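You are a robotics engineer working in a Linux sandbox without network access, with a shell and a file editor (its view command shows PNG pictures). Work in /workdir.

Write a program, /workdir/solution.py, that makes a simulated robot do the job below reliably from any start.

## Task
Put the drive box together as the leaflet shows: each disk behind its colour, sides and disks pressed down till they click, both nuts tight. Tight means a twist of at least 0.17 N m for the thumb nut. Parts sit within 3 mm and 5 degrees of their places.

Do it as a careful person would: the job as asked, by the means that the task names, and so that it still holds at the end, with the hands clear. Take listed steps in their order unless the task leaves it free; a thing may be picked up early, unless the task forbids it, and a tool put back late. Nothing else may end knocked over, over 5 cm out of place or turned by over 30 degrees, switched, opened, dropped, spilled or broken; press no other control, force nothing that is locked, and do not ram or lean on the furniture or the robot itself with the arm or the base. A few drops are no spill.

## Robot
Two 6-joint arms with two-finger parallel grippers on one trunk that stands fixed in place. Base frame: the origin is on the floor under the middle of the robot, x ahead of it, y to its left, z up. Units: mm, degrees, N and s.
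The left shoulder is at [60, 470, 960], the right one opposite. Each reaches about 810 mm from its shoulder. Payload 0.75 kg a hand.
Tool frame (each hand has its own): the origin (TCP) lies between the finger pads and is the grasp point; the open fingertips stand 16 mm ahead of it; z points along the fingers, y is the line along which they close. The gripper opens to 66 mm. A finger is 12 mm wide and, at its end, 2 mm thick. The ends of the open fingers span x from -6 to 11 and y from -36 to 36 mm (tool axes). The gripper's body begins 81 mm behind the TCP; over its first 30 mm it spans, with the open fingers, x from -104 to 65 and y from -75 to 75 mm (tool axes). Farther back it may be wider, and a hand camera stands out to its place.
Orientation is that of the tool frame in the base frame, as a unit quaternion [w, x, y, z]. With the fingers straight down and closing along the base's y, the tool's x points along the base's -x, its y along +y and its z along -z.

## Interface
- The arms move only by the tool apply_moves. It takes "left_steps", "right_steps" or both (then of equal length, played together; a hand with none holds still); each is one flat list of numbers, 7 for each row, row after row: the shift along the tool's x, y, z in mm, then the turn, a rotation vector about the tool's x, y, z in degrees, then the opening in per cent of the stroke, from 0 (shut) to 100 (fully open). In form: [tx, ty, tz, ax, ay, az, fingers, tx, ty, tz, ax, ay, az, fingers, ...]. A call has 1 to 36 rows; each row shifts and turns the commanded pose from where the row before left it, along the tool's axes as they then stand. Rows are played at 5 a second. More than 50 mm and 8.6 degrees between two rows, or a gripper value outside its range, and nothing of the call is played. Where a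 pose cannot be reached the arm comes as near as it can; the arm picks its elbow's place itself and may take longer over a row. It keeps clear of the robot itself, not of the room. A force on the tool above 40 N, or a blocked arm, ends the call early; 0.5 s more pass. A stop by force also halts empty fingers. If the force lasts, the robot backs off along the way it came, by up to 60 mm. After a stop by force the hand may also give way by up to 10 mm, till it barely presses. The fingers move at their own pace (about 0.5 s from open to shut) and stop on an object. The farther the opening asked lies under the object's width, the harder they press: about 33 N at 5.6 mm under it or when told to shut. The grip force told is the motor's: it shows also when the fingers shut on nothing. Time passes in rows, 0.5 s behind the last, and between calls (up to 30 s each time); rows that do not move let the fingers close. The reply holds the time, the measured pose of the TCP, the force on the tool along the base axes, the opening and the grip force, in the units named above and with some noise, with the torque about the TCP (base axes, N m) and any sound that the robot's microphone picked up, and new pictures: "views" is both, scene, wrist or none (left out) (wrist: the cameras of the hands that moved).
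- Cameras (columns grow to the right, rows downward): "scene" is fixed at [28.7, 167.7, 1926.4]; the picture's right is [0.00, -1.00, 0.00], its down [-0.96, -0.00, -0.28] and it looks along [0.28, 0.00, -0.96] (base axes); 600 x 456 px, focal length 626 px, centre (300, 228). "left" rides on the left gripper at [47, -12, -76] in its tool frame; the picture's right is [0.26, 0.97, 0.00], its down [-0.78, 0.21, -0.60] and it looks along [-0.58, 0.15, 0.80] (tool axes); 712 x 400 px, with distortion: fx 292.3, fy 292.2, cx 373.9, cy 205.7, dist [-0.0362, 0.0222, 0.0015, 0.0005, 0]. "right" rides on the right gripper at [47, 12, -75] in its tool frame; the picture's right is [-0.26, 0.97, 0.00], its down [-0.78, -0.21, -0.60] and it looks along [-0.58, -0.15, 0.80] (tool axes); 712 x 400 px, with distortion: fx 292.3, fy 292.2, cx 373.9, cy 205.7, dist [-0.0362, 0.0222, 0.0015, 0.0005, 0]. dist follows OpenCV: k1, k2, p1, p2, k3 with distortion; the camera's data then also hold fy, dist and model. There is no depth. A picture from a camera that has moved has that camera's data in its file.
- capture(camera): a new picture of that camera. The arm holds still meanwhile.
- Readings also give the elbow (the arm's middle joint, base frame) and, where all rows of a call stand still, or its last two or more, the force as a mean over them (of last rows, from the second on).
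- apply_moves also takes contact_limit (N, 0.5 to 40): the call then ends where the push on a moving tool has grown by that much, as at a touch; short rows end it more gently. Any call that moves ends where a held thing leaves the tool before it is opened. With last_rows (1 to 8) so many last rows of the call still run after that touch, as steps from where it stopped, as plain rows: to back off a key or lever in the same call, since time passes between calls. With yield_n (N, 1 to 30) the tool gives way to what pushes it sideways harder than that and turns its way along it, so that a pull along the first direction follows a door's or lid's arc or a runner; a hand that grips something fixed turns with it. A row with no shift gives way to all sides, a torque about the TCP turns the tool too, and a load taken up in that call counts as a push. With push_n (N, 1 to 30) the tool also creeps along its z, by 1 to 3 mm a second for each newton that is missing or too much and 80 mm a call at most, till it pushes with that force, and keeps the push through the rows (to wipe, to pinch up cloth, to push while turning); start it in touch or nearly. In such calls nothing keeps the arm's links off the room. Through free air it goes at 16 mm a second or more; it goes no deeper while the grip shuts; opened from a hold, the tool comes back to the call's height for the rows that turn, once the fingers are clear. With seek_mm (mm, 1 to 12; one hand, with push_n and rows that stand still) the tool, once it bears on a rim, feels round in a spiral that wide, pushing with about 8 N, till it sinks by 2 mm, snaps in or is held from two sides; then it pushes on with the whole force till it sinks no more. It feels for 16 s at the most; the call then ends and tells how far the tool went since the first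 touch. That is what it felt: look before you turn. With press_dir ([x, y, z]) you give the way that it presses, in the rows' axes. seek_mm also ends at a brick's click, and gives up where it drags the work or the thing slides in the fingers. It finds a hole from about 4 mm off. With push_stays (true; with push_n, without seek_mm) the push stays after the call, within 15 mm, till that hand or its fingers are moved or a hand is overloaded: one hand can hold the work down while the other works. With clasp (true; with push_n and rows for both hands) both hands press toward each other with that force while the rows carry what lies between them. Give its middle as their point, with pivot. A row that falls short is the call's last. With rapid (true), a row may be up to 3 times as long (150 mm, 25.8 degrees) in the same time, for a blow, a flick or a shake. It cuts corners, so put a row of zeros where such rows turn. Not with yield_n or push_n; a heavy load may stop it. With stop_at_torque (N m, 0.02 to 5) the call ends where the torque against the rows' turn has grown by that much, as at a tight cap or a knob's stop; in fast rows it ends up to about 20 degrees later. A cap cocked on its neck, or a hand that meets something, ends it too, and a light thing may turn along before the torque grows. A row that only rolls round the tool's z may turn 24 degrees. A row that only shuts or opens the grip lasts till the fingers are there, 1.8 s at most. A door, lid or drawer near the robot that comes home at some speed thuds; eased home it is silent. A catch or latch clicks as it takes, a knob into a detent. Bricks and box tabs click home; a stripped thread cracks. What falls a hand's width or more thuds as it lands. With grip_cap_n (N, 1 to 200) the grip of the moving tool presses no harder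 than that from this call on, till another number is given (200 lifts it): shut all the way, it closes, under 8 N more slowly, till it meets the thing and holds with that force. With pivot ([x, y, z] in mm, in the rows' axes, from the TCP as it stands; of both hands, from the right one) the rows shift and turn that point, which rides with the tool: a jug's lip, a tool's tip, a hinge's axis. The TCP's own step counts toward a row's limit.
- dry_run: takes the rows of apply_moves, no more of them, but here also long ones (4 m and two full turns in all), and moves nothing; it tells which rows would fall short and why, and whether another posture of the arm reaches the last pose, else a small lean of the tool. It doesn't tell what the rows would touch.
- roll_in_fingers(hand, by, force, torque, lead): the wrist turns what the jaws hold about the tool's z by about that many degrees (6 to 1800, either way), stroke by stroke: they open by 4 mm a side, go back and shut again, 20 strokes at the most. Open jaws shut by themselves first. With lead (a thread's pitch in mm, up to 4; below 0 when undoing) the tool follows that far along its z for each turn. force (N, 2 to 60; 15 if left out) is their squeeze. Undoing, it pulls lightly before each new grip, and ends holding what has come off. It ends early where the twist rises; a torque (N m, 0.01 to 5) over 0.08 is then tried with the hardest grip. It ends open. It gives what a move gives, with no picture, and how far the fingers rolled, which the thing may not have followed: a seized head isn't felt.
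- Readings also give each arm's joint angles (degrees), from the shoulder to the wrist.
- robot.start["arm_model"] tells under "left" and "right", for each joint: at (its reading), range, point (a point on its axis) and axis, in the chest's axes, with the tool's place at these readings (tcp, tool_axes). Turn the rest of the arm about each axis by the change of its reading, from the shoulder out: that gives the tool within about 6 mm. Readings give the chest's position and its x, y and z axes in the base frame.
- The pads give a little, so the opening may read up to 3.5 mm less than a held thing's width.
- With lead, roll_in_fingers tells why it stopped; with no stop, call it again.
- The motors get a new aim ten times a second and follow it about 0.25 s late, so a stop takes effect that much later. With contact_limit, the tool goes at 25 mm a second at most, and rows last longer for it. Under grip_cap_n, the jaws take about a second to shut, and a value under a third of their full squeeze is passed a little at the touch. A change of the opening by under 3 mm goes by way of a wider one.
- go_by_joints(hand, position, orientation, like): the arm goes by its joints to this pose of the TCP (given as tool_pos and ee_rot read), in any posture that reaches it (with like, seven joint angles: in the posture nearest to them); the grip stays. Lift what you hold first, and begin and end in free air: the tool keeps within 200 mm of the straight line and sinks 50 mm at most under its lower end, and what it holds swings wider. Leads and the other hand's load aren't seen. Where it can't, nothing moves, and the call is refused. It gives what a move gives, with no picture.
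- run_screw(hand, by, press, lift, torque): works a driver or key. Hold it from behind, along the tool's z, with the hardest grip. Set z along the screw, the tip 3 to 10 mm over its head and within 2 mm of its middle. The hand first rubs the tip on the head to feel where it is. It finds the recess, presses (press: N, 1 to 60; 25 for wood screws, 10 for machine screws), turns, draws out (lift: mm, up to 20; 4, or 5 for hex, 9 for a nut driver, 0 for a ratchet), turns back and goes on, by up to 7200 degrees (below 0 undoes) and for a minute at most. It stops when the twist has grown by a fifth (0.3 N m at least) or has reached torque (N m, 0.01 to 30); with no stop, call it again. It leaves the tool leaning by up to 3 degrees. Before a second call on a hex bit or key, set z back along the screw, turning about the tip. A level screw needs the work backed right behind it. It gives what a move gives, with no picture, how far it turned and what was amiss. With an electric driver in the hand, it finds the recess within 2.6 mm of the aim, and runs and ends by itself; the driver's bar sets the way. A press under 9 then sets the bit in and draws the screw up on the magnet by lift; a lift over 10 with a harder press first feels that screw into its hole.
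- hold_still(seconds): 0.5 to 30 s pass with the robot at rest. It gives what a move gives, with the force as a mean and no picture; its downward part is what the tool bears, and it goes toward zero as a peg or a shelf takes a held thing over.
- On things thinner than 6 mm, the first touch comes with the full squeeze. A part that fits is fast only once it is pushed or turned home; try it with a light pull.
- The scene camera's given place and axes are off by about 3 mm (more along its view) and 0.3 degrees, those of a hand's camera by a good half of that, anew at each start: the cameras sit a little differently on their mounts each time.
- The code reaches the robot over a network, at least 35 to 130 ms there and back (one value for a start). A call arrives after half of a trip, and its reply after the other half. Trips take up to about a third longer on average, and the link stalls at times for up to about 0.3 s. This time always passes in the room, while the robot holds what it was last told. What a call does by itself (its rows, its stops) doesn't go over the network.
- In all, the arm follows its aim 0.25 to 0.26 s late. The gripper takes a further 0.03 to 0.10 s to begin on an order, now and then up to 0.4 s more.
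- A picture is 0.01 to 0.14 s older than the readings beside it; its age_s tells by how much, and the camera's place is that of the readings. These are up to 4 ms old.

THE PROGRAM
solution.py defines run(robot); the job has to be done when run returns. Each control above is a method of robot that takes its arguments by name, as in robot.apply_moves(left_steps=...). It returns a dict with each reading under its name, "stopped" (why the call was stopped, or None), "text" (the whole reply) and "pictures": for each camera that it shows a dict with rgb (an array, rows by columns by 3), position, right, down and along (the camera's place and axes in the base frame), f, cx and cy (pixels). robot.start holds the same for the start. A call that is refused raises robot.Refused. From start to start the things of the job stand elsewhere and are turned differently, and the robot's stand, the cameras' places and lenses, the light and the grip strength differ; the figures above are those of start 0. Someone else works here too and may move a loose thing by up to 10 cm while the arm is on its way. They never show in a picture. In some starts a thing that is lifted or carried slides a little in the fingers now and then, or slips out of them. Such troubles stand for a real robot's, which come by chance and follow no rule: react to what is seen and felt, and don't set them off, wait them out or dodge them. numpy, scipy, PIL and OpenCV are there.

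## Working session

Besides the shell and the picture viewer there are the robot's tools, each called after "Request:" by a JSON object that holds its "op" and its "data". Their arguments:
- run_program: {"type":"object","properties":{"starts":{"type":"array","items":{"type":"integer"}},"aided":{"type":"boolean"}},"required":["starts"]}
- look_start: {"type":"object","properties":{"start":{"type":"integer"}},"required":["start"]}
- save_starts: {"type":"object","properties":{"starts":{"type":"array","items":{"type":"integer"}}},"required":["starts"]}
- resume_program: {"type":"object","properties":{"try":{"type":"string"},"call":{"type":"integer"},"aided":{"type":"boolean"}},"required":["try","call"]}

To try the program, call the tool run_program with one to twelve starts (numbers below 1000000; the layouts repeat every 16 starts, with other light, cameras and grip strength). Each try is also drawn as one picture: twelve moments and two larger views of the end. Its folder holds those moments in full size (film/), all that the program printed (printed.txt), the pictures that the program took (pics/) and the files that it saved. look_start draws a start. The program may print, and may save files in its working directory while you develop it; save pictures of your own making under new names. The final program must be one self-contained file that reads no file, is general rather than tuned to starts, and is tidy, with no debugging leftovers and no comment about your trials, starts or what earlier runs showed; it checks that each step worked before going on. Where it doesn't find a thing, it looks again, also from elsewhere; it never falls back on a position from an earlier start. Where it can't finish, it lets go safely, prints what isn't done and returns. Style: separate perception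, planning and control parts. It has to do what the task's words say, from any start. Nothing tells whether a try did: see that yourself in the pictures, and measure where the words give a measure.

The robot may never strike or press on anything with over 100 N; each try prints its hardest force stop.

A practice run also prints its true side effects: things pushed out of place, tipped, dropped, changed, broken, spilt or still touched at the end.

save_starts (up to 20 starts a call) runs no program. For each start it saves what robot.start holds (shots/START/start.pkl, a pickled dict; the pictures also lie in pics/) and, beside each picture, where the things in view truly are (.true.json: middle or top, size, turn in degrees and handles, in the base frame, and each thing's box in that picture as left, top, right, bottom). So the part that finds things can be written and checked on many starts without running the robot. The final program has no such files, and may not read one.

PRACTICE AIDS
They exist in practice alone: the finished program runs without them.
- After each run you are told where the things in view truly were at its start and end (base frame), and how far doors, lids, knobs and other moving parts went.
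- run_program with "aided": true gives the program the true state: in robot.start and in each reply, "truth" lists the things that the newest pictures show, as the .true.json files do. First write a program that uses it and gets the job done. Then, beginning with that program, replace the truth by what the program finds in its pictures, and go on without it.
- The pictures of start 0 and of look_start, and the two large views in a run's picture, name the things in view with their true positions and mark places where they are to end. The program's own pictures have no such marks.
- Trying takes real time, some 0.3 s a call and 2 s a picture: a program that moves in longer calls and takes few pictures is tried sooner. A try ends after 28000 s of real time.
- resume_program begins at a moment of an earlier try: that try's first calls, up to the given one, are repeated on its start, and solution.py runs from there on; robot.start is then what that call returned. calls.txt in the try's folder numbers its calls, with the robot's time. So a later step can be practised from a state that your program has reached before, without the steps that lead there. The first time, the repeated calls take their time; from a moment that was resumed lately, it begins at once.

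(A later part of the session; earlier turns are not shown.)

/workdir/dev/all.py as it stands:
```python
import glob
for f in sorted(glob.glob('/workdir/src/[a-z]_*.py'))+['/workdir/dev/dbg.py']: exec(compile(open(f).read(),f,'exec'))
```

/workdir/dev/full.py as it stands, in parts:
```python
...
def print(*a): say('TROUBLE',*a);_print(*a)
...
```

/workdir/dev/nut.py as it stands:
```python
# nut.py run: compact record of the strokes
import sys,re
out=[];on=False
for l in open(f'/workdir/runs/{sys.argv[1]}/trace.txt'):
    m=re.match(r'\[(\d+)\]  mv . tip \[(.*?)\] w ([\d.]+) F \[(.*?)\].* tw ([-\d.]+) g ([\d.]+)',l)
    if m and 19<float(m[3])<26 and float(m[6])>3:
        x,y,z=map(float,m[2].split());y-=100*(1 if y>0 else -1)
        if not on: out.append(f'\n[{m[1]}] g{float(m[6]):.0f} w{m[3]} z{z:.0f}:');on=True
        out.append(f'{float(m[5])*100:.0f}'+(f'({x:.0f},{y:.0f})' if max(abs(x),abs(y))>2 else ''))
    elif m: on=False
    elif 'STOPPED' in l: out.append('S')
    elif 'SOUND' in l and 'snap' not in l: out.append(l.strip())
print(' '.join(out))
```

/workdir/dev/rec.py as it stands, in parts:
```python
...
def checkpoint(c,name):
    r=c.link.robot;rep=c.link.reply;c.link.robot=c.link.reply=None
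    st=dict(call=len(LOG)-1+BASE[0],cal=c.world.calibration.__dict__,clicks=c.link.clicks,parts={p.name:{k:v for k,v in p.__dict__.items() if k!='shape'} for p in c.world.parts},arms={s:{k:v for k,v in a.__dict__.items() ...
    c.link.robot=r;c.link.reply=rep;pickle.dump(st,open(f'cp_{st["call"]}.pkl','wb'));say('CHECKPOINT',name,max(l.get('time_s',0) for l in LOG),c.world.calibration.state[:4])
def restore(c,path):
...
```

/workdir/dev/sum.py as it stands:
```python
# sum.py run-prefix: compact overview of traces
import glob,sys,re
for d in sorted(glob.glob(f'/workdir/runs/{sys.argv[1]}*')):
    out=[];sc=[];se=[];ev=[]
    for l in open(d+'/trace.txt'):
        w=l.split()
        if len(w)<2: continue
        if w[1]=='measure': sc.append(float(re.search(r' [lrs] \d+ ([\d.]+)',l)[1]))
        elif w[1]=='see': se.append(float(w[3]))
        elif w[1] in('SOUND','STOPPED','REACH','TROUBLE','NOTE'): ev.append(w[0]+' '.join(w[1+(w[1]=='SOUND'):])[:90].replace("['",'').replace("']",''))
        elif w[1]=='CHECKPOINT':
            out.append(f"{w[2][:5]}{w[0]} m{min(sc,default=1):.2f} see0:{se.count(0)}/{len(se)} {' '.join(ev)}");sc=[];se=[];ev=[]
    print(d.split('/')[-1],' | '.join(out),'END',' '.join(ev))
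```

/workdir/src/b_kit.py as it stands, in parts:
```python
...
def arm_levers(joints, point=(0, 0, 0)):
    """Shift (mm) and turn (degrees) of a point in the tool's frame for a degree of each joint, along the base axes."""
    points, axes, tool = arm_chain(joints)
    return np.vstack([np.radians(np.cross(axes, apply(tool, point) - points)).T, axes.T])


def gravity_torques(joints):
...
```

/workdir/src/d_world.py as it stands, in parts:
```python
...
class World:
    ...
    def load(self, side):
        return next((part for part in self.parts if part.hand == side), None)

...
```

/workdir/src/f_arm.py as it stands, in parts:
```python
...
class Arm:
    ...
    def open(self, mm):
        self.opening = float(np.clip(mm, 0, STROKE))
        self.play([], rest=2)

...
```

Request:
{"op": "run_program", "data": {"starts": [98,101,102,104,105,107,108,109], "aided": true}}

```text
start 98: the program ran to its end; ended at 1643 s after 847 calls; force stops 0; side effects: none; picture: runs/018_start98/film.png
truly, at the start (base frame, mm): backplane board middle [350.0, 125.0, 764.0], turned -90.0 degrees; fan cassette middle [430.0, -161.0, 802.0], turned -90.0 degrees; dust filter middle [430.0, -101.0, 802.0], turned -90.0 degrees; controller card middle [430.0, -47.0, 802.0], turned -90.0 degrees; drive box lid middle [524.0, 484.0, 761.0], turned -105.0 degrees; front side panel middle [465.0, 327.0, 807.0], turned 0.0 degrees; rear side panel middle [465.0, 278.0, 807.0], turned 0.0 degrees; red disk drive middle [550.0, -119.0, 805.0], turned -90.0 degrees; yellow disk drive middle [550.0, -35.0, 805.0], turned -90.0 degrees; green disk drive middle [550.0, -161.0, 805.0], turned -90.0 degrees; blue disk drive middle [550.0, -77.0, 805.0],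 turned -90.0 degrees; thumb nut middle [332.0, -61.0, 760.0], turned -56.0 degrees; thumb nut middle [333.0, -134.0, 760.0], turned 150.0 degrees; drive box base middle [470.0, 125.0, 821.0], turned -90.0 degrees; blue job board middle [455.0, 125.0, 762.0], turned -90.0 degrees
truly, at the end (base frame, mm): fan cassette middle [417.0, 47.0, 824.0], turned -106.0 degrees; drive box lid middle [440.0, 120.0, 887.0], turned 73.0 degrees; front side panel middle [406.0, 129.0, 821.0], turned -107.0 degrees; rear side panel middle [473.0, 109.0, 821.0], turned -107.0 degrees; thumb nut middle [468.0, 215.0, 887.0], turned -64.0 degrees; thumb nut middle [411.0, 24.0, 887.0], turned 89.0 degrees
blue disk, try 1: the right arm was stopped: stopped in row 10 (right hand): the held thing left the tool; the commanded pose is now the measured one
blue disk, try 2: the left hand does not see the blue disk
The left nut has borne a twist read as 0.30 N m.
The right nut has borne a twist read as 0.28 N m.
The drive box is put together.

start 101: the program ran to its end; ended at 872 s after 477 calls; force stops 0; side effects: none; picture: runs/018_start101/film.png
truly, at the start (base frame, mm): backplane board middle [400.0, 125.0, 764.0], turned -90.0 degrees; fan cassette middle [480.0, -161.0, 802.0], turned -90.0 degrees; dust filter middle [480.0, -101.0, 802.0], turned -90.0 degrees; controller card middle [480.0, -47.0, 802.0], turned -90.0 degrees; drive box lid middle [536.0, 484.0, 761.0], turned 57.0 degrees; front side panel middle [515.0, 327.0, 807.0], turned 0.0 degrees; rear side panel middle [515.0, 278.0, 807.0], turned 0.0 degrees; red disk drive middle [600.0, -119.0, 805.0], turned -90.0 degrees; yellow disk drive middle [600.0, -35.0, 805.0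], turned -90.0 degrees; green disk drive middle [600.0, -161.0, 805.0], turned -90.0 degrees; blue disk drive middle [600.0, -77.0, 805.0], turned -90.0 degrees; thumb nut middle [390.0, -50.0, 760.0], turned -90.0 degrees; thumb nut middle [406.0, -117.0, 760.0], turned -175.0 degrees; drive box base middle [520.0, 125.0, 821.0], turned -90.0 degrees; blue job board middle [505.0, 125.0, 762.0], turned -90.0 degrees
truly, at the end (base frame, mm): backplane board middle [520.0, 133.0, 770.0], turned -90.0 degrees; fan cassette middle [480.0, -161.0, 802.0], turned -90.0 degrees; dust filter middle [529.0, 203.0, 898.0], turned -90.0 degrees; controller card middle [520.0, 73.0, 824.0], turned -90.0 degrees; drive box lid middle [536.0, 484.0, 761.0], turned 57.0 degrees; front side panel middle [485.0, 125.0, 821.0], turned -90.0 degrees; rear side panel middle [555.0, 125.0, 821.0], turned -90.0 degrees; red disk drive middle [520.0, 179.0, 822.0], turned -90.0 degrees; yellow disk drive middle [520.0, 153.0, 822.0], turned -90.0 degrees; green disk drive middle [520.0, 127.0, 822.0], turned -90.0 degrees; blue disk drive middle [520.0, 101.0, 822.0], turned -90.0 degrees; thumb nut middle [390.0, -50.0, 760.0], turned -90.0 degrees; thumb nut middle [406.0, -117.0, 760.0], turned -175.0 degrees
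filter, try 1: the filter stays 19 mm over its seat
filter, try 2: the filter is nowhere that it could be taken from
filter, try 3: the filter is nowhere that it could be taken from
filter, try 4: the filter is nowhere that it could be taken from
filter, try 5: the filter is nowhere that it could be taken from
Stopped: the filter could not be put in.
Not done: filter, fan, lid, left nut, right nut

start 102: the program ran to its end; ended at 1442 s after 705 calls; force stops 0; side effects: none; picture: runs/018_start102/film.png
truly, at the start (base frame, mm): backplane board middle [300.0, 125.0, 764.0], turned -90.0 degrees; fan cassette middle [380.0, -161.0, 802.0], turned -90.0 degrees; dust filter middle [380.0, -101.0, 802.0], turned -90.0 degrees; controller card middle [380.0, -47.0, 802.0], turned -90.0 degrees; drive box lid middle [419.0, 505.0, 759.0], turned -56.0 degrees; front side panel middle [415.0, 327.0, 807.0], turned 0.0 degrees; rear side panel middle [415.0, 278.0, 807.0], turned 0.0 degrees; red disk drive middle [500.0, -119.0, 805.0], turned -90.0 degrees; yellow disk drive middle [500.0, -35.0, 805.0], turned -90.0 degrees; green disk drive middle [500.0, -161.0, 805.0], turned -90.0 degrees; blue disk drive middle [500.0, -77.0, 805.0], turned -90.0 degrees; thumb nut middle [310.0, -65.0, 760.0], turned -179.0 degrees; thumb nut middle [312.0, -109.0, 760.0], turned -88.0 degrees; drive box base middle [420.0, 125.0, 821.0], turned -90.0 degrees; blue job board middle [405.0, 125.0, 762.0], turned -90.0 degrees; drive box leaflet middle [711.0, 28.0, 873.0], turned -84.0 degrees
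truly, at the end (base frame, mm): fan cassette middle [421.0, 48.0, 824.0], turned -90.0 degrees; drive box lid middle [422.0, 124.0, 887.0], turned -90.0 degrees; front side panel middle [386.0, 124.0, 821.0], turned -90.0 degrees; rear side panel middle [456.0, 124.0, 821.0], turned -90.0 degrees; thumb nut middle [421.0, 224.0, 887.0], turned 172.0 degrees; thumb nut middle [420.0, 24.0, 887.0], turned -135.0 degrees; blue staff t-shirt middle [627.0, -365.0, 784.0], its own corners (two of the hem, then the upper outer ends) [[533.0, -373.0, 743.0], [637.0, -347.0, 742.0], [546.0, -494.0, 752.0], [558.0, -306.0, 741.0]], the middle of its top edge [737.0, -397.0, 745.0], 12% lying open
The left nut has borne a twist read as 0.28 N m.
The right nut has borne a twist read as 0.29 N m.
The drive box is put together.

start 104: the program ran to its end; ended at 1581 s after 762 calls; force stops 0; side effects: none; picture: runs/018_start104/film.png
truly, at the start (base frame, mm): backplane board middle [400.0, 175.0, 764.0], turned -90.0 degrees; fan cassette middle [480.0, -111.0, 802.0], turned -90.0 degrees; dust filter middle [480.0, -51.0, 802.0], turned -90.0 degrees; controller card middle [480.0, 3.0, 802.0], turned -90.0 degrees; drive box lid middle [522.0, 543.0, 760.0], turned -75.0 degrees; front side panel middle [515.0, 377.0, 807.0], turned 0.0 degrees; rear side panel middle [515.0, 328.0, 807.0], turned 0.0 degrees; red disk drive middle [600.0, -69.0, 805.0], turned -90.0 degrees; yellow disk drive middle [600.0, 15.0, 805.0], turned -90.0 degrees; green disk drive middle [600.0, -111.0, 805.0], turned -90.0 degrees; blue disk drive middle [600.0, -27.0, 805.0], turned -90.0 degrees; thumb nut middle [390.0, 0.0, 760.0], turned -90.0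 degrees; thumb nut middle [383.0, -84.0, 760.0], turned 16.0 degrees; drive box base middle [520.0, 175.0, 821.0], turned -90.0 degrees; blue job board middle [505.0, 175.0, 762.0], turned -90.0 degrees
truly, at the end (base frame, mm): fan cassette middle [461.0, 96.0, 824.0], turned -109.0 degrees; controller card middle [469.0, 119.0, 824.0], turned -109.0 degrees; drive box lid middle [486.0, 168.0, 887.0], turned -109.0 degrees; front side panel middle [453.0, 179.0, 821.0], turned -109.0 degrees; rear side panel middle [519.0, 157.0, 821.0], turned -109.0 degrees; thumb nut middle [518.0, 263.0, 887.0], turned -104.0 degrees; thumb nut middle [454.0, 73.0, 887.0], turned 3.0 degrees
The left nut has borne a twist read as 0.30 N m.
The right nut has borne a twist read as 0.29 N m.
The drive box is put together.

start 105: the program ran to its end; ended at 1460 s after 713 calls; force stops 0; side effects: none; picture: runs/018_start105/film.png
truly, at the start (base frame, mm): backplane board middle [350.0, 175.0, 764.0], turned -90.0 degrees; fan cassette middle [430.0, -111.0, 802.0], turned -90.0 degrees; dust filter middle [430.0, -51.0, 802.0], turned -90.0 degrees; controller card middle [430.0, 3.0, 802.0], turned -90.0 degrees; drive box lid middle [434.0, 545.0, 759.0], turned -20.0 degrees; front side panel middle [465.0, 377.0, 807.0], turned 0.0 degrees; rear side panel middle [465.0, 328.0, 807.0], turned 0.0 degrees; red disk drive middle [550.0, -69.0, 805.0], turned -90.0 degrees; yellow disk drive middle [550.0, 15.0, 805.0], turned -90.0 degrees; green disk drive middle [550.0, -111.0, 805.0], turned -90.0 degrees; blue disk drive middle [550.0, -27.0, 805.0], turned -90.0 degrees; thumb nut middle [340.0, 0.0, 760.0], turned -90.0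 degrees; thumb nut middle [354.0, -66.0, 760.0], turned 29.0 degrees; drive box base middle [470.0, 175.0, 821.0], turned -90.0 degrees; blue job board middle [455.0, 175.0, 762.0], turned -90.0 degrees; drive box leaflet middle [747.0, 146.0, 873.0], turned -91.0 degrees
truly, at the end (base frame, mm): drive box lid middle [470.0, 174.0, 887.0], turned -90.0 degrees; front side panel middle [434.0, 174.0, 821.0], turned -90.0 degrees; thumb nut middle [470.0, 74.0, 887.0], turned -130.0 degrees; thumb nut middle [469.0, 274.0, 887.0], turned -40.0 degrees
The left nut has borne a twist read as 0.30 N m.
The right nut has borne a twist read as 0.28 N m.
The drive box is put together.

start 107: the program ran to its end; ended at 1452 s after 708 calls; force stops 0; side effects: none; picture: runs/018_start107/film.png
truly, at the start (base frame, mm): backplane board middle [250.0, 125.0, 764.0], turned -90.0 degrees; fan cassette middle [330.0, -161.0, 802.0], turned -90.0 degrees; dust filter middle [330.0, -101.0, 802.0], turned -90.0 degrees; controller card middle [330.0, -47.0, 802.0], turned -90.0 degrees; drive box lid middle [301.0, 470.0, 762.0], turned -9.0 degrees; front side panel middle [365.0, 327.0, 807.0], turned 0.0 degrees; rear side panel middle [365.0, 278.0, 807.0], turned 0.0 degrees; red disk drive middle [450.0, -119.0, 805.0], turned -90.0 degrees; yellow disk drive middle [450.0, -35.0, 805.0], turned -90.0 degrees; green disk drive middle [450.0, -161.0, 805.0], turned -90.0 degrees; blue disk drive middle [450.0, -77.0, 805.0], turned -90.0 degrees; thumb nut middle [249.0, -66.0, 760.0], turned 61.0 degrees; thumb nut middle [240.0, -120.0, 760.0], turned -90.0 degrees; drive box base middle [370.0, 125.0, 821.0], turned -90.0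 degrees; blue job board middle [355.0, 125.0, 762.0], turned -90.0 degrees; drive box leaflet middle [657.0, 76.0, 873.0], turned -94.0 degrees
truly, at the end (base frame, mm): fan cassette middle [372.0, 47.0, 824.0], turned -90.0 degrees; drive box lid middle [372.0, 124.0, 887.0], turned -90.0 degrees; front side panel middle [337.0, 123.0, 821.0], turned -90.0 degrees; rear side panel middle [407.0, 123.0, 821.0], turned -90.0 degrees; thumb nut middle [371.0, 223.0, 887.0], turned 58.0 degrees; thumb nut middle [372.0, 23.0, 887.0], turned -111.0 degrees; blue staff t-shirt middle [577.0, -366.0, 784.0], its own corners (two of the hem, then the upper outer ends) [[483.0, -373.0, 743.0], [587.0, -347.0, 742.0], [496.0, -494.0, 752.0], [508.0, -306.0, 741.0]], the middle of its top edge [687.0, -397.0, 745.0], 12% lying open
The left nut has borne a twist read as 0.30 N m.
The right nut has borne a twist read as 0.29 N m.
The drive box is put together.

start 108: the program ran to its end; ended at 1384 s after 697 calls; force stops 0; side effects: none; picture: runs/018_start108/film.png
truly, at the start (base frame, mm): backplane board middle [300.0, 225.0, 764.0], turned -90.0 degrees; fan cassette middle [380.0, -61.0, 802.0], turned -90.0 degrees; dust filter middle [380.0, -1.0, 802.0], turned -90.0 degrees; controller card middle [380.0, 53.0, 802.0], turned -90.0 degrees; drive box lid middle [440.0, 558.0, 762.0], turned 16.0 degrees; front side panel middle [415.0, 427.0, 807.0], turned 0.0 degrees; rear side panel middle [415.0, 378.0, 807.0], turned 0.0 degrees; red disk drive middle [500.0, -19.0, 805.0], turned -90.0 degrees; yellow disk drive middle [500.0, 65.0, 805.0], turned -90.0 degrees; green disk drive middle [500.0, -61.0, 805.0],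 turned -90.0 degrees; blue disk drive middle [500.0, 23.0, 805.0], turned -90.0 degrees; thumb nut middle [290.0, 50.0, 760.0], turned -90.0 degrees; thumb nut middle [290.0, -20.0, 760.0], turned -90.0 degrees; drive box base middle [420.0, 225.0, 821.0], turned -90.0 degrees; blue job board middle [405.0, 225.0, 762.0], turned -90.0 degrees; drive box leaflet middle [706.0, 224.0, 873.0], turned -89.0 degrees
truly, at the end (base frame, mm): fan cassette middle [420.0, 148.0, 824.0], turned -91.0 degrees; drive box lid middle [421.0, 224.0, 887.0], turned -90.0 degrees; front side panel middle [385.0, 225.0, 821.0], turned -91.0 degrees; rear side panel middle [455.0, 224.0, 821.0], turned -91.0 degrees; thumb nut middle [421.0, 324.0, 887.0], turned -110.0 degrees; thumb nut middle [419.0, 124.0, 887.0], turned -124.0 degrees; drive box base middle [420.0, 224.0, 821.0], turned -91.0 degrees; blue job board middle [405.0, 225.0, 762.0], turned -90.0 degrees
The left nut has borne a twist read as 0.28 N m.
The right nut has borne a twist read as 0.29 N m.
The drive box is put together.

start 109: the program ran to its end; ended at 12 s after 9 calls; force stops 0; side effects: none; picture: runs/018_start109/film.png
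truly, at the start (base frame, mm): backplane board middle [350.0, 225.0, 764.0], turned -90.0 degrees; fan cassette middle [430.0, -61.0, 802.0], turned -90.0 degrees; dust filter middle [430.0, -1.0, 802.0], turned -90.0 degrees; controller card middle [430.0, 53.0, 802.0], turned -90.0 degrees; drive box lid middle [455.0, 590.0, 760.0], turned 56.0 degrees; front side panel middle [465.0, 427.0, 807.0], turned 0.0 degrees; rear side panel middle [465.0, 378.0, 807.0], turned 0.0 degrees; red disk drive middle [550.0, -19.0, 805.0], turned -90.0 degrees; yellow disk drive middle [550.0, 65.0, 805.0], turned -90.0 degrees; green disk drive middle [550.0, -61.0, 805.0], turned -90.0 degrees; blue disk drive middle [550.0, 23.0, 805.0], turned -90.0 degrees; thumb nut middle [325.0, 66.0, 760.0], turned 6.0 degrees; thumb nut middle [340.0, -20.0, 760.0], turned -90.0 degrees; drive box base middle [470.0, 225.0, 821.0], turned -90.0 degrees; blue job board middle [455.0, 225.0, 762.0], turned -90.0 degrees; drive box leaflet middle [776.0, 236.0, 873.0], turned -88.0 degrees
truly, at the end (base frame, mm): backplane board middle [350.0, 225.0, 764.0], turned -90.0 degrees; controller card middle [430.0, 53.0, 802.0], turned -90.0 degrees; drive box lid middle [455.0, 590.0, 760.0], turned 56.0 degrees; front side panel middle [465.0, 427.0, 807.0], turned 0.0 degrees; rear side panel middle [465.0, 378.0, 807.0], turned 0.0 degrees; red disk drive middle [550.0, -19.0, 805.0], turned -90.0 degrees; yellow disk drive middle [550.0, 65.0, 805.0], turned -90.0 degrees; green disk drive middle [550.0, -61.0, 805.0], turned -90.0 degrees; blue disk drive middle [550.0, 23.0, 805.0], turned -90.0 degrees; drive box base middle [470.0, 225.0, 821.0], turned -90.0 degrees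; blue job board middle [455.0, 225.0, 762.0], turned -90.0 degrees
Stopped: the job board is not to be seen.
Not done: backplane, rear panel, front panel, disk, disk, disk, disk, controller, filter, fan, lid, left nut, right nut
```

```bash
cd /workdir; python3 dev/sum.py 018 | sed 's/stopped in row [0-9]* (left hand): the torque grew[^[|]*/TQ /g; s/TROUBLE The [a-z]* nut has borne a twist read as//g; s/\[[0-9]*\]snap/s/g'; python3 dev/nut.py 018_start104 | cut -c1-150
```

```text
018_start101 backp[73] m0.61 see0:0/16  | rear[107] m0.82 see0:0/7 s | front[138] m0.76 see0:0/7 s | red[194] m0.59 see0:0/14 s | yello[253] m0.63 see0:0/13 s | green[308] m0.63 see0:0/13 s | blue[371] m0.65 see0:0/13 s | contr[407] m0.72 see0:0/7  END [461]TROUBLE filter try 1: the filter stays 19 mm over its seat [468]TROUBLE filter try 2: the filter is nowhere that it could be taken from [470]TROUBLE filter try 3: the filter is nowhere that it could be taken from [472]TROUBLE filter try 4: the filter is nowhere that it could be taken from [474]TROUBLE filter try 5: the filter is nowhere that it could be taken from [474]TROUBLE Stopped: the filter could not be put in. [474]TROUBLE Not done: filter fan lid left nut right nut
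018_start102 backp[62] m0.66 see0:0/16  | rear[94] m0.81 see0:0/7 s | front[143] m0.72 see0:0/9 s | red[190] m0.58 see0:0/10 s | yello[235] m0.68 see0:0/7 s | green[276] m0.54 see0:0/9 s | blue[318] m0.61 see0:0/9 s | contr[354] m0.57 see0:0/7  | filte[395] m0.63 see0:0/9  | fan[436] m0.44 see0:0/9  | lid[466] m0.65 see0:0/8  | left[588] m0.00 see0:0/11 [569]STOPPED TQ [579] 0.28 N m. | right[704] m0.00 see0:0/8 [673]STOPPED TQ [695] 0.29 N m. END [704]TROUBLE The drive box is put together.
018_start104 backp[50] m0.64 see0:0/16  | rear[83] m0.80 see0:0/7 s | front[111] m0.77 see0:0/7 s | red[155] m0.60 see0:0/10 s | yello[198] m0.56 see0:0/7 s | green[242] m0.67 see0:0/9 s | blue[307] m0.68 see0:0/13 s | contr[338] m0.62 see0:0/7  | filte[375] m0.80 see0:1/7  | fan[443] m0.64 see0:0/13  | lid[474] m0.65 see0:0/8  | left[593] m0.00 see0:0/9 [572]STOPPED TQ [584] 0.30 N m. | right[761] m0.00 see0:4/9 [743]STOPPED TQ [752] 0.29 N m. END [761]TROUBLE The drive box is put together.
018_start105 backp[51] m0.64 see0:0/16  | rear[82] m0.81 see0:0/7 s | front[113] m0.82 see0:0/7 s | red[157] m0.63 see0:0/10 s | yello[194] m0.64 see0:0/7 s | green[234] m0.51 see0:0/9 s | blue[275] m0.56 see0:0/9 s | contr[317] m0.54 see0:0/7  | filte[350] m0.64 see0:0/7  | fan[428] m0.63 see0:0/13  | lid[459] m0.45 see0:0/8  | left[599] m0.00 see0:0/13 [580]STOPPED TQ [590] 0.30 N m. | right[712] m0.00 see0:0/8 [693]STOPPED TQ [703] 0.28 N m. END [712]TROUBLE The drive box is put together.
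018_start107 backp[53] m0.68 see0:0/16  | rear[85] m0.72 see0:0/7 s | front[115] m0.80 see0:0/7 s | red[163] m0.56 see0:0/10 s | yello[205] m0.54 see0:0/7 s | green[247] m0.58 see0:0/9 s | blue[285] m0.58 see0:0/9 s | contr[318] m0.64 see0:0/7  | filte[356] m0.71 see0:0/7  | fan[412] m0.53 see0:0/9  | lid[445] m0.43 see0:0/8  | left[575] m0.00 see0:0/9 [560]STOPPED TQ [566] 0.30 N m. | right[707] m0.00 see0:1/8 [688]STOPPED TQ [698] 0.29 N m. END [707]TROUBLE The drive box is put together.
018_start108 backp[53] m0.65 see0:0/16  | rear[83] m0.78 see0:0/7 s | front[118] m0.73 see0:0/7 s | red[150] m0.82 see0:0/8 s | yello[190] m0.64 see0:0/7 s | green[237] m0.71 see0:0/9 s | blue[270] m0.69 see0:0/7 s | contr[301] m0.49 see0:0/7  | filte[368] m0.58 see0:0/7 [330]pop s | fan[404] m0.62 see0:0/7  | lid[442] m0.68 see0:0/8  | left[574] m0.00 see0:0/9 [544]STOPPED TQ [565] 0.28 N m. | right[696] m0.00 see0:1/8 [669]STOPPED TQ [687] 0.29 N m. END [696]TROUBLE The drive box is put together.
018_start109  END [7]TROUBLE Stopped: the job board is not to be seen. [7]TROUBLE Not done: backplane rear panel front panel disk disk disk disk controller filter f
018_start98 backp[56] m0.63 see0:0/16  | rear[86] m0.82 see0:0/7 s | front[116] m0.76 see0:0/7 s | red[160] m0.55 see0:0/10 s | yello[200] m0.61 see0:0/9 s | green[248] m0.58 see0:0/9 s | blue[341] m0.50 see0:0/17 [256]STOPPED stopped in row 10 (right hand): the held thing left the tool; the commanded pose i [256]TROUBLE blue disk try 1: the right arm was stopped: stopped in row 10 (right hand): the he [300]TROUBLE blue disk try 2: the left hand does not see the blue disk s | contr[387] m0.61 see0:0/7  | filte[431] m0.52 see0:0/9  | fan[480] m0.60 see0:0/9  | lid[530] m0.56 see0:0/11  | left[664] m0.00 see0:0/9 [644]STOPPED TQ [655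] 0.30 N m. | right[846] m0.00 see0:4/10 [824]STOPPED TQ [837] 0.28 N m. END [846]TROUBLE The drive box is put together.

[488] g33 w22.6 z4: 6(-129,-76) 
[515] g33 w21.3 z139: -2(2,-3) 3(4,1) 
[524] g33 w21.3 z136: -0(2,-3) -1(4,1) 
[533] g33 w21.8 z137: -6(2,-4) 4(4,1) 
[540] g33 w22.6 z134: 1 2(3,1) 
[547] g33 w22.9 z135: -7(2,-3) 9(4,1) 
[555] g33 w22.6 z135: 0(2,-3) 3(4,2) 6(4,1) 
[563] g33 w21.3 z134: 1(2,-2) 1(3,1) 
[571] g33 w21.6 z133: -1(2,-4) S -6(2,4) 14(3,4) 17(3,3) 19(3,3) 19(3,3) 21(3,3) 24(3,3) 23(3,3) 25(3,2) 31(3,2) 31(4,2) 34(4,2) 
[604] g34 w22.4 z4: 0(-135,-162) 
[630] g32 w22.9 z137: -2(2,2) -2(-3,-2) 
[638] g33 w22.4 z136: 0 -0(-5,-1) 
[644] g33 w21.6 z136: -3(-3,1) 1(-10,-3) 
[651] g33 w21.8 z136: 1(-8,1) 5(-14,-3) 
[659] g33 w21.3 z133: 3(-12,0) 9(-23,-5) 
[667] g33 w21.3 z134: -3(-20,-1) -11(-27,-4) 
[674] g33 w21.6 z135: 4(-24,-0) -5(-32,-5) 
[680] g33 w21.8 z135: -2(-29,-1) -7(-36,-6) 
[688] g33 w21.3 z133: -3(-34,-1) -6(-42,-6) 
[695] g33 w21.3 z134: -0(-38,-1) -7(-48,-6) 
[701] g33 w21.8 z134: -4(-45,-2) -9(-50,-4) 
[709] g34 w21.3 z134: 4(-48,-1) -12(-56,-5) 
[715] g33 w21.8 z134: 1(-53,-1) -1(-58,-4) 
[721] g33 w21.6 z134: 1(-55,0) 6(-64,-4) 
[729] g33 w21.6 z133: 12(-61,0) -11(-66,-4) 
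[735] g33 w21.3 z133: -4(-62,1) -2(-68,-4) 
[742] g33 w21.6 z134: 2(-64,1) S -8(-63,-1) 13(-63,-1) 20(-63,-1) 22(-63,-1) 21(-63,-1) 27(-63,-1) 32(-63,-1) 22(-63,-2) 37(-63,-2)
```

```bash
cd /workdir; cat > dev/tr.sh <<'E'
# tr.sh run from to
awk -F'[][]' -v a=$2 -v b=$3 '$2>=a && $2<=b' /workdir/runs/$1/trace.txt | sed 's/ Mz [-0-9.]*//; s/  mv//; s/ tw .*//; s/measure //; s/-0\.0/0/g; s/\.0\([] ]\)/\1/g' | cut -c1-140
E
sh dev/tr.sh 018_start104 500 526 | grep -v see; echo; sh dev/tr.sh 018_start104 626 646; echo; sh dev/tr.sh 018_start101 430 461
```

```text
[500] l [1.2 -0.2 16.2 -0.2 0.1 0.1] w 22.6 F [-6 3 -2]
[501] l [1.2 -0.2 13.6 0 0 0.1] w 22.6 F [12 -5 -1]
[502] l [0.8 -0.2 14.8 0 0.1 0.1] w 22.6 F [-5 2 -3]
[503] l [1.1 -0.2 14.8 0 0 0.1] w 22.6 F [-1 1 2]
[504] l [1.1 -0.2 14.6 0 0 0.1] w 22.6 F [-2 2 2]
[505] l [0.4 0.1 11.9 0 0.5 0.1] w 22.6 F [-10 4 -1]
[506] l [-0.1 0.1 5.2 0.1 0.1 0.1] w 22.6 F [10 -4 -1]
[507] l [0.6 0.3 5.3 0.1 0 0] w 36.4 F [12 -5 0]
[508] l tip [2.8 98.3 172.6] w 36.4 F [2 -1 -4]
[509] r tip [-214.6 -648.1 261.4] w 66 F [6 0 1]
[510] l tip [-2.9 101.2 163] w 37.4 F [10 -3 0]
[511] l tip [-2 100.7 138.4] w 37.4 F [2 0 4]
[512] l tip [0 97.7 133.8] w 37.4 F [7 -2 -1]
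[513] left nut l 513 0.74 97 step [0.4 0.3 0 0 0 0] off [0.4 0.3 5.2 0 0 0] ([-0.4 -0.1 -0.7] 0)
[514] l tip [1.9 97.2 138.3] w 37.4 F [7 -3 -2]
[515] l tip [1.9 97 138.7] w 21.3 F [3 -3 -1]
[516] l tip [4 101.4 137.2] w 21.3 F [-6 3 8]
[517] l tip [4.2 101.3 137.2] w 38.2 F [4 -2 1]
[518] l tip [3 96.8 136.5] w 38.2 F [9 -4 0]
[519] l tip [2.8 96.6 136.4] w 38.2 F [8 -3 1]
[520] left nut l 520 0.81 95 step [0.2 0.3 -0.1 0 0 0] off [0.5 0.5 4.5 0 0 0] ([-0.7 -0.3 -0.1] 0)
[521] l tip [2.8 96.7 136.4] w 38.2 F [6 -4 0]
[522] l tip [2.8 96.8 136.4] w 38.2 F [6 -2 1]
[523] l tip [3.2 97.7 136.4] w 38.2 F [7 -4 1]
[524] l tip [1.9 96.7 136.4] w 21.3 F [0 0 0]
[525] l tip [4.1 101.4 135.8] w 21.3 F [2 -1 2]
[526] l tip [3.8 101.5 135.7] w 38.2 F [-2 1 0]

[626] l tip [2.2 -100.9 135.6] w 38.5 F [1 -1 3]
[627] l tip [3 -99.2 137] w 38.5 F [-8 10 -1]
[628] right nut l 628 0.99 87 step [-0.8 0 0.1 0 0 0] off [-0.8 0 4.6 0 0 0] ([0.6 -0.5 -0.1] 0)
[629] l tip [2.1 -97.9 137] w 38.5 F [2 -1 -1]
[630] l tip [2 -97.9 136.7] w 22.9 F [12 -15 3]
[631] l tip [-3 -102.3 136.4] w 22.6 F [-14 9 8]
[632] l tip [-3.2 -102.3 136.5] w 37.7 F [-5 3 -1]
[633] l tip [2.2 -98.8 137.3] w 37.7 F [-9 13 -2]
[634] right nut l 634 0.96 90 step [-1 -1.3 0 0 0 0] off [-1.7 -1.3 4.3 0 0 0] ([2.9 -0.2 0.2] 0)
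[635] l tip [-0.9 -98.3 137.5] w 37.7 F [-6 8 -3]
[636] l tip [1.6 -98.2 137.6] w 37.7 F [6 -8 0]
[637] l tip [0.3 -97.9 135.7] w 37.7 F [6 -7 0]
[638] l tip [0.1 -98.2 135.7] w 22.4 F [6 -7 0]
[639] l tip [-5.3 -101.2 135.2] w 21.3 F [-18 13 8]
[640] l tip [-5.6 -101.2 135.3] w 38.5 F [-4 2 0]
[641] l tip [0.7 -97.9 136.1] w 38.5 F [-10 13 -1]
[642] right nut l 642 0.93 93 step [-2.3 -2.4 0 0 0 0] off [-4.1 -3.8 4 0 0 0] ([4.3 0.1 -0.5] 0)
[643] l tip [-2.3 -99.6 136.6] w 38.5 F [5 -6 -1]
[644] l tip [-2.8 -98.8 136.1] w 21.6 F [8 -10 2]
[645] l tip [-10.3 -103.2 135.8] w 21.3 F [-18 12 10]
[646] l tip [-10.8 -103.2 136] w 38.2 F [-4 2 0]

[430] see right 0.88 [0.1 0 0]
[431] see left 0.75 [0 -0.1 -0.1]
[431] filter r 430 0.89 153 step [-0.1 -0.2 0.2 -0.1 0.1 -0.1] off [-2.1 -0.4 111.1 -0.2 0.5 -0.2] ([-0.3 -0.8 -0.1] 1)
[431] filter l 431 0.57 136 step [0.2 0.3 0 0.2 -0.1 0] off [-1.9 -0.1 111 0 0.4 -0.1] ([-0.4 -0.9 0] 1)
[432] l [0.1 0.5 104.5 0.2 0 0.3] w 5.1 F [15 -7 3]
[433] l [-0.7 0.4 104.2 0.2 0.1 0] w 5.1 F [-7 4 0]
[434] l [1.4 -0.9 104.2 -0.1 -0.3 -0.1] w 5.1 F [9 -6 4]
[435] l [0.4 -0.6 103.3 -0.1 -0.1 -0.1] w 5.1 F [6 -4 0]
[436] l [-0.3 0.3 105.9 -0.1 -0.1 -0.1] w 5.1 F [11 -5 -1]
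[437] l [3.9 1.2 98.7 -0.5 -0.7 0.3] w 5.1 F [10 -4 14]
[438] l [0 -0.5 105.2 0 0 0] w 5.1 F [-12 7 1]
[439] l [-1.7 0.9 102.8 0.2 0.4 0] w 5.1 F [10 -6 3]
[440] l [-0.8 0.1 103.9 0.1 0.2 0] w 5.1 F [9 -5 0]
[441] l [0.6 -0.6 103.8 -0.2 -0.2 0] w 5.1 F [10 -6 3]
[442] l [-0.8 0 106 -0.3 -0.2 0] w 5.1 F [15 -7 2]
[443] l [0.4 0.5 105.8 -0.3 -0.3 0] w 5.1 F [1 -1 0]
[444] l [0.4 0.5 105.8 -0.3 -0.3 0] w 5.1 F [6 -4 2]
[445] l [0.4 0.4 105.8 -0.3 -0.4 0] w 5.1 F [-1 0 0]
[446] l [2.9 1 97 -0.4 -0.5 0.2] w 5.1 F [11 -4 13]
[447] l [14.4 3.8 90.6 -1 -2.5 1.2] w 5.1 F [13 -3 19]
[448] l [30.4 2.6 51.5 -2.8 -5.5 2.5] w 5.3 F [9 -1 31]
[449] l [29.2 2.9 46.3 -2.6 -5 2.5] w 5.3 F [2 4 25]
[450] l [12.6 7.4 17.7 -0.5 -1.5 0.4] w 9.9 F [7 0 13]
[451] l tip [-0.5 76.6 147.2] w 10.1 F [0 0 -4]
[452] l tip [0.4 77.9 152.1] w 5.1 F [-6 3 -3]
[453] l tip [2.5 78 144.8] w 5.1 F [3 -1 19]
[454] l tip [2.5 77.9 144.8] w 5.1 F [-9 6 12]
[455] l tip [2.5 77.7 144.8] w 5.1 F [-8 5 15]
[456] l tip [2.4 77.3 144.7] w 5.1 F [-10 6 14]
[457] l tip [2.2 77.7 144.9] w 5.1 F [12 -5 8]
[458] l tip [2.6 77.4 144.6] w 5.1 F [-12 6 16]
[459] l tip [4.1 76.4 140.6] w 5.1 F [-5 3 31]
[460] l tip [4.7 76.6 139.4] w 5.1 F [-1 1 29]
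[461] l tip [0.4 77.4 161.4] w 5.1 F [-1 0 -5]
[461] TROUBLE filter try 1: the filter stays 19 mm over its seat
```

```bash
cd /workdir; cat > t10.py <<'E'
exec(open('/workdir/dev/all.py').read())
L=pickle.load(open('runs/018_start101/log.pkl','rb'))
np.set_printoptions(precision=2,suppress=True,linewidth=200)
print(L[432]['q'],gravity_torques(L[432]['q']));print(arm_levers(L[432]['q'],(0,0,100))[:3])
for i in range(433,447):
    print(i,'dq',L[i]['q']-L[i-1]['q'],'aim-q',L[i]['aim']-L[i]['q'],L[i]['sense'].astype(int))
E
python3 t10.py; cat > dev/ent.py <<'E'
# ent.py prefix: entries (hover -> first descent)
import glob,sys,re
import numpy as np
for d in sorted(glob.glob(f'/workdir/runs/{sys.argv[1]}*')):
    out=[];prev=None;k=0;n=0
    for l in open(d+'/trace.txt'):
        if 'CHECKPOINT' in l: k+=1;out.append('|');prev=None;n=0
        m=re.match(r'\[(\d+)\]  mv . \[(.*?)\] w ([\d.]+) F \[(.*?)\]',l)
        if not m or k>12: continue
        s=np.array(m[2].split(),float);rim=[5,8,8,101,101,101,101,102,102,102,13,10,10][k]
        if abs(s[:2]).max()<6 and rim<s[2]<rim+7: n+=1
        if prev is not None and abs(prev[:2]).max()<4 and rim+.5<prev[2]<rim+7 and s[2]<rim+.5 and s[2]<prev[2]-2:
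            out.append(f'{n}:{s[0]:.0f},{s[1]:.0f},{s[2]-rim:.0f}f{m[4].split()[2]}'.replace('-0','0'));n=0
        prev=s
    print(d.split('start')[-1],' '.join(out))
E
python3 dev/ent.py 018
```

```text
[-28.93  38.95  46.96  -2.32  94.48 -31.84] [ 0.    8.31  3.66 -0.02  0.08 -0.  ]
[[ 4.68 -1.25 -4.25  2.53 -4.57 -0.  ]
 [ 8.03  0.69  2.35  4.55  2.54 -0.  ]
 [-0.   -9.29 -5.19 -0.21  0.03  0.  ]]
433 dq [-0.01 -0.02  0.07 -0.08  0.05  0.21] aim-q [-0.13 -0.89 -1.22  0.1   0.36 -0.15] [-1  0  0  0  0  0]
434 dq [-0.02 -0.06  0.1   0.02 -0.55  0.09] aim-q [ 0.12 -0.85 -1.25  0.    0.76 -0.03] [ 0  0  0  0 -1  0]
435 dq [ 0.04 -0.01  0.2  -0.11  0.02  0.03] aim-q [ 0.07 -0.89 -1.35  0.13  0.85  0.02] [0 0 0 0 1 0]
436 dq [ 0.04 -0.36  0.14 -0.    0.17  0.09] aim-q [ 0.26 -1.64 -1.29  0.02  0.62 -0.09] [ 1 -1  0  0  1  0]
437 dq [ 0.36 -0.2   1.74 -0.1  -2.2  -0.03] aim-q [-0.29  0.41 -0.41  0.13  0.67 -0.19] [ 0  1  1  0 -1 -1]
438 dq [-0.4   0.61 -2.34  0.07  2.53 -0.17] aim-q [-0.06 -0.02 -1.8   0.22  0.74 -0.05] [-1  1 -1  1  1 -1]
439 dq [0.03 0.04 0.4  0.01 0.02 0.03] aim-q [ 0.09 -0.96 -0.86  0.05  0.44  0.09] [0 0 1 0 0 0]
440 dq [-0.02 -0.07 -0.09  0.01 -0.12 -0.02] aim-q [ 0.12 -1.91 -1.07  0.04  0.26  0.13] [ 0 -1  0  0 -1  0]
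441 dq [ 0.03 -0.18  0.35 -0.04 -0.57  0.09] aim-q [ 0.28 -0.72 -1.51  0.06  0.83 -0.03] [ 1  0  0  0 -1  0]
442 dq [ 0.02 -0.53  0.53 -0.07 -0.07  0.02] aim-q [ 0.07 -1.4  -1.69  0.31  0.89  0.01] [ 0 -1  0  1  1  0]
443 dq [ 0.1   0.07 -0.08  0.03 -0.08  0.1 ] aim-q [ 0.22 -0.89 -1.08  0.    0.46 -0.04] [ 1  0  0  0 -1  0]
444 dq [0. 0. 0. 0. 0. 0.] aim-q [-0.15 -0.82 -1.17  0.03  0.61  0.06] [-1  0  0  0  0  0]
445 dq [-0.01 -0.07  0.12  0.   -0.1  -0.01] aim-q [-0.14 -0.76 -1.29  0.03  0.71  0.07] [-1  0  0  0  0  0]
446 dq [ 0.2   0.26  1.23 -0.02 -1.61  0.02] aim-q [-0.41  0.28 -0.52  0.34  0.71 -0.23] [-1  1  1  1 -1 -1]
101 8:0,-1,0f7 15:0,-1,-4f2 | 3:0,0,-2f0 4:0,0,-8f0 | 5:0,-1,-7f3 | 1:0,0,-7f2 | 3:0,0,-10f1 | 5:-1,0,-10f2 | 1:-2,2,-1f0 1:-1,0,-4f0 3:-1,0,0f3 1:-1,1,-10f3 | 3:-1,-1,-9f2 | 5:4,1,-3f14 8:3,1,-5f13
102 2:1,-1,0f11 2:1,-1,0f9 3:0,-1,0f10 3:0,0,-5f3 | 7:0,0,-7f5 | 20:0,-1,-6f3 | 3:0,-1,-8f1 | 7:1,0,-6f2 | 4:1,0,-8f0 | 5:0,0,-10f2 | 8:1,0,-6f3 | 8:1,1,-7f3 | 2:0,0,-8f1 | 1:-1,-1,-13f3 | 8:2,0,0f13 2:0,1,-5f7 | 1:-1,0,-4f4 |
104 2:0,0,-5f4 | 6:-1,0,-7f4 | 2:0,0,-8f5 | 4:0,0,0f-3 1:0,0,-7f1 | 8:0,-1,-9f2 | | 8:-1,0,-10f2 | 3:0,0,-10f1 | 3:1,-1,-6f4 | 6:-1,0,-8f3 | 2:-1,0,0f1 1:0,0,-13f10 | 8:0,0,-5f-1 | 2:-2,0,0f-3 5:-1,0,-6f12 |
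105 1:-1,0,-5f5 | 3:1,0,-7f2 | 4:0,-1,-7f4 | 7:0,0,-9f2 | 4:-1,0,-8f3 | 4:0,0,-10f3 | 3:-2,1,0f1 4:0,0,-9f2 | 6:1,-1,-4f2 | 6:0,0,-6f6 | 3:2,-3,-1f6 8:1,0,-8f0 | 4:0,0,-13f6 | 8:3,0,0f11 9:2,1,0f11 2:-1,-1,-5f5 | 1:0,0,0f-4 2:0,0,-5f1 |
107 3:0,-1,-5f6 | 6:1,-1,-7f6 | 3:0,0,-8f5 | 1:0,0,-6f2 | 5:-1,0,-10f1 | 7:0,0,-8f2 | 2:0,0,-9f2 | 2:0,0,-13f3 | 9:0,1,-10f3 | 8:2,-2,0f-5 2:1,1,-10f2 | 1:0,0,-13f9 | 8:0,0,-5f5 | 8:0,0,-5f6 |
108 5:0,0,-4f2 | 2:1,-1,-7f5 | 8:1,-1,-7f3 | 2:0,-1,-7f2 | 8:0,0,-9f2 | 8:0,0,-8f2 | 6:0,0,-8f2 | 5:0,-1,-6f1 | 8:2,1,-7f3 | 5:0,0,-9f2 | 7:0,1,-13f2 | 8:0,0,-5f6 | 5:-1,0,-5f7 |
109 
98 7:0,0,-4f3 | 3:0,0,-8f5 | 3:-1,0,-7f3 | 3:-1,0,-12f2 | 5:0,0,-7f1 | 1:-1,1,-3f4 4:-1,0,0f2 2:0,1,-5f2 | 1:-1,1,-6f4 2:-1,1,-4f0 | 7:-2,1,-14f3 | 5:0,1,-9f1 | 1:-1,1,-2f0 1:-2,-1,-1f1 3:-1,1,-15f2 | 6:-2,1,0f-1 2:-1,2,-6f12 4:-1,1,-11f-1 | 9:0,0,-5f7 | 2:1,0,-1f1 8:-1,-1,-5f5 |
```

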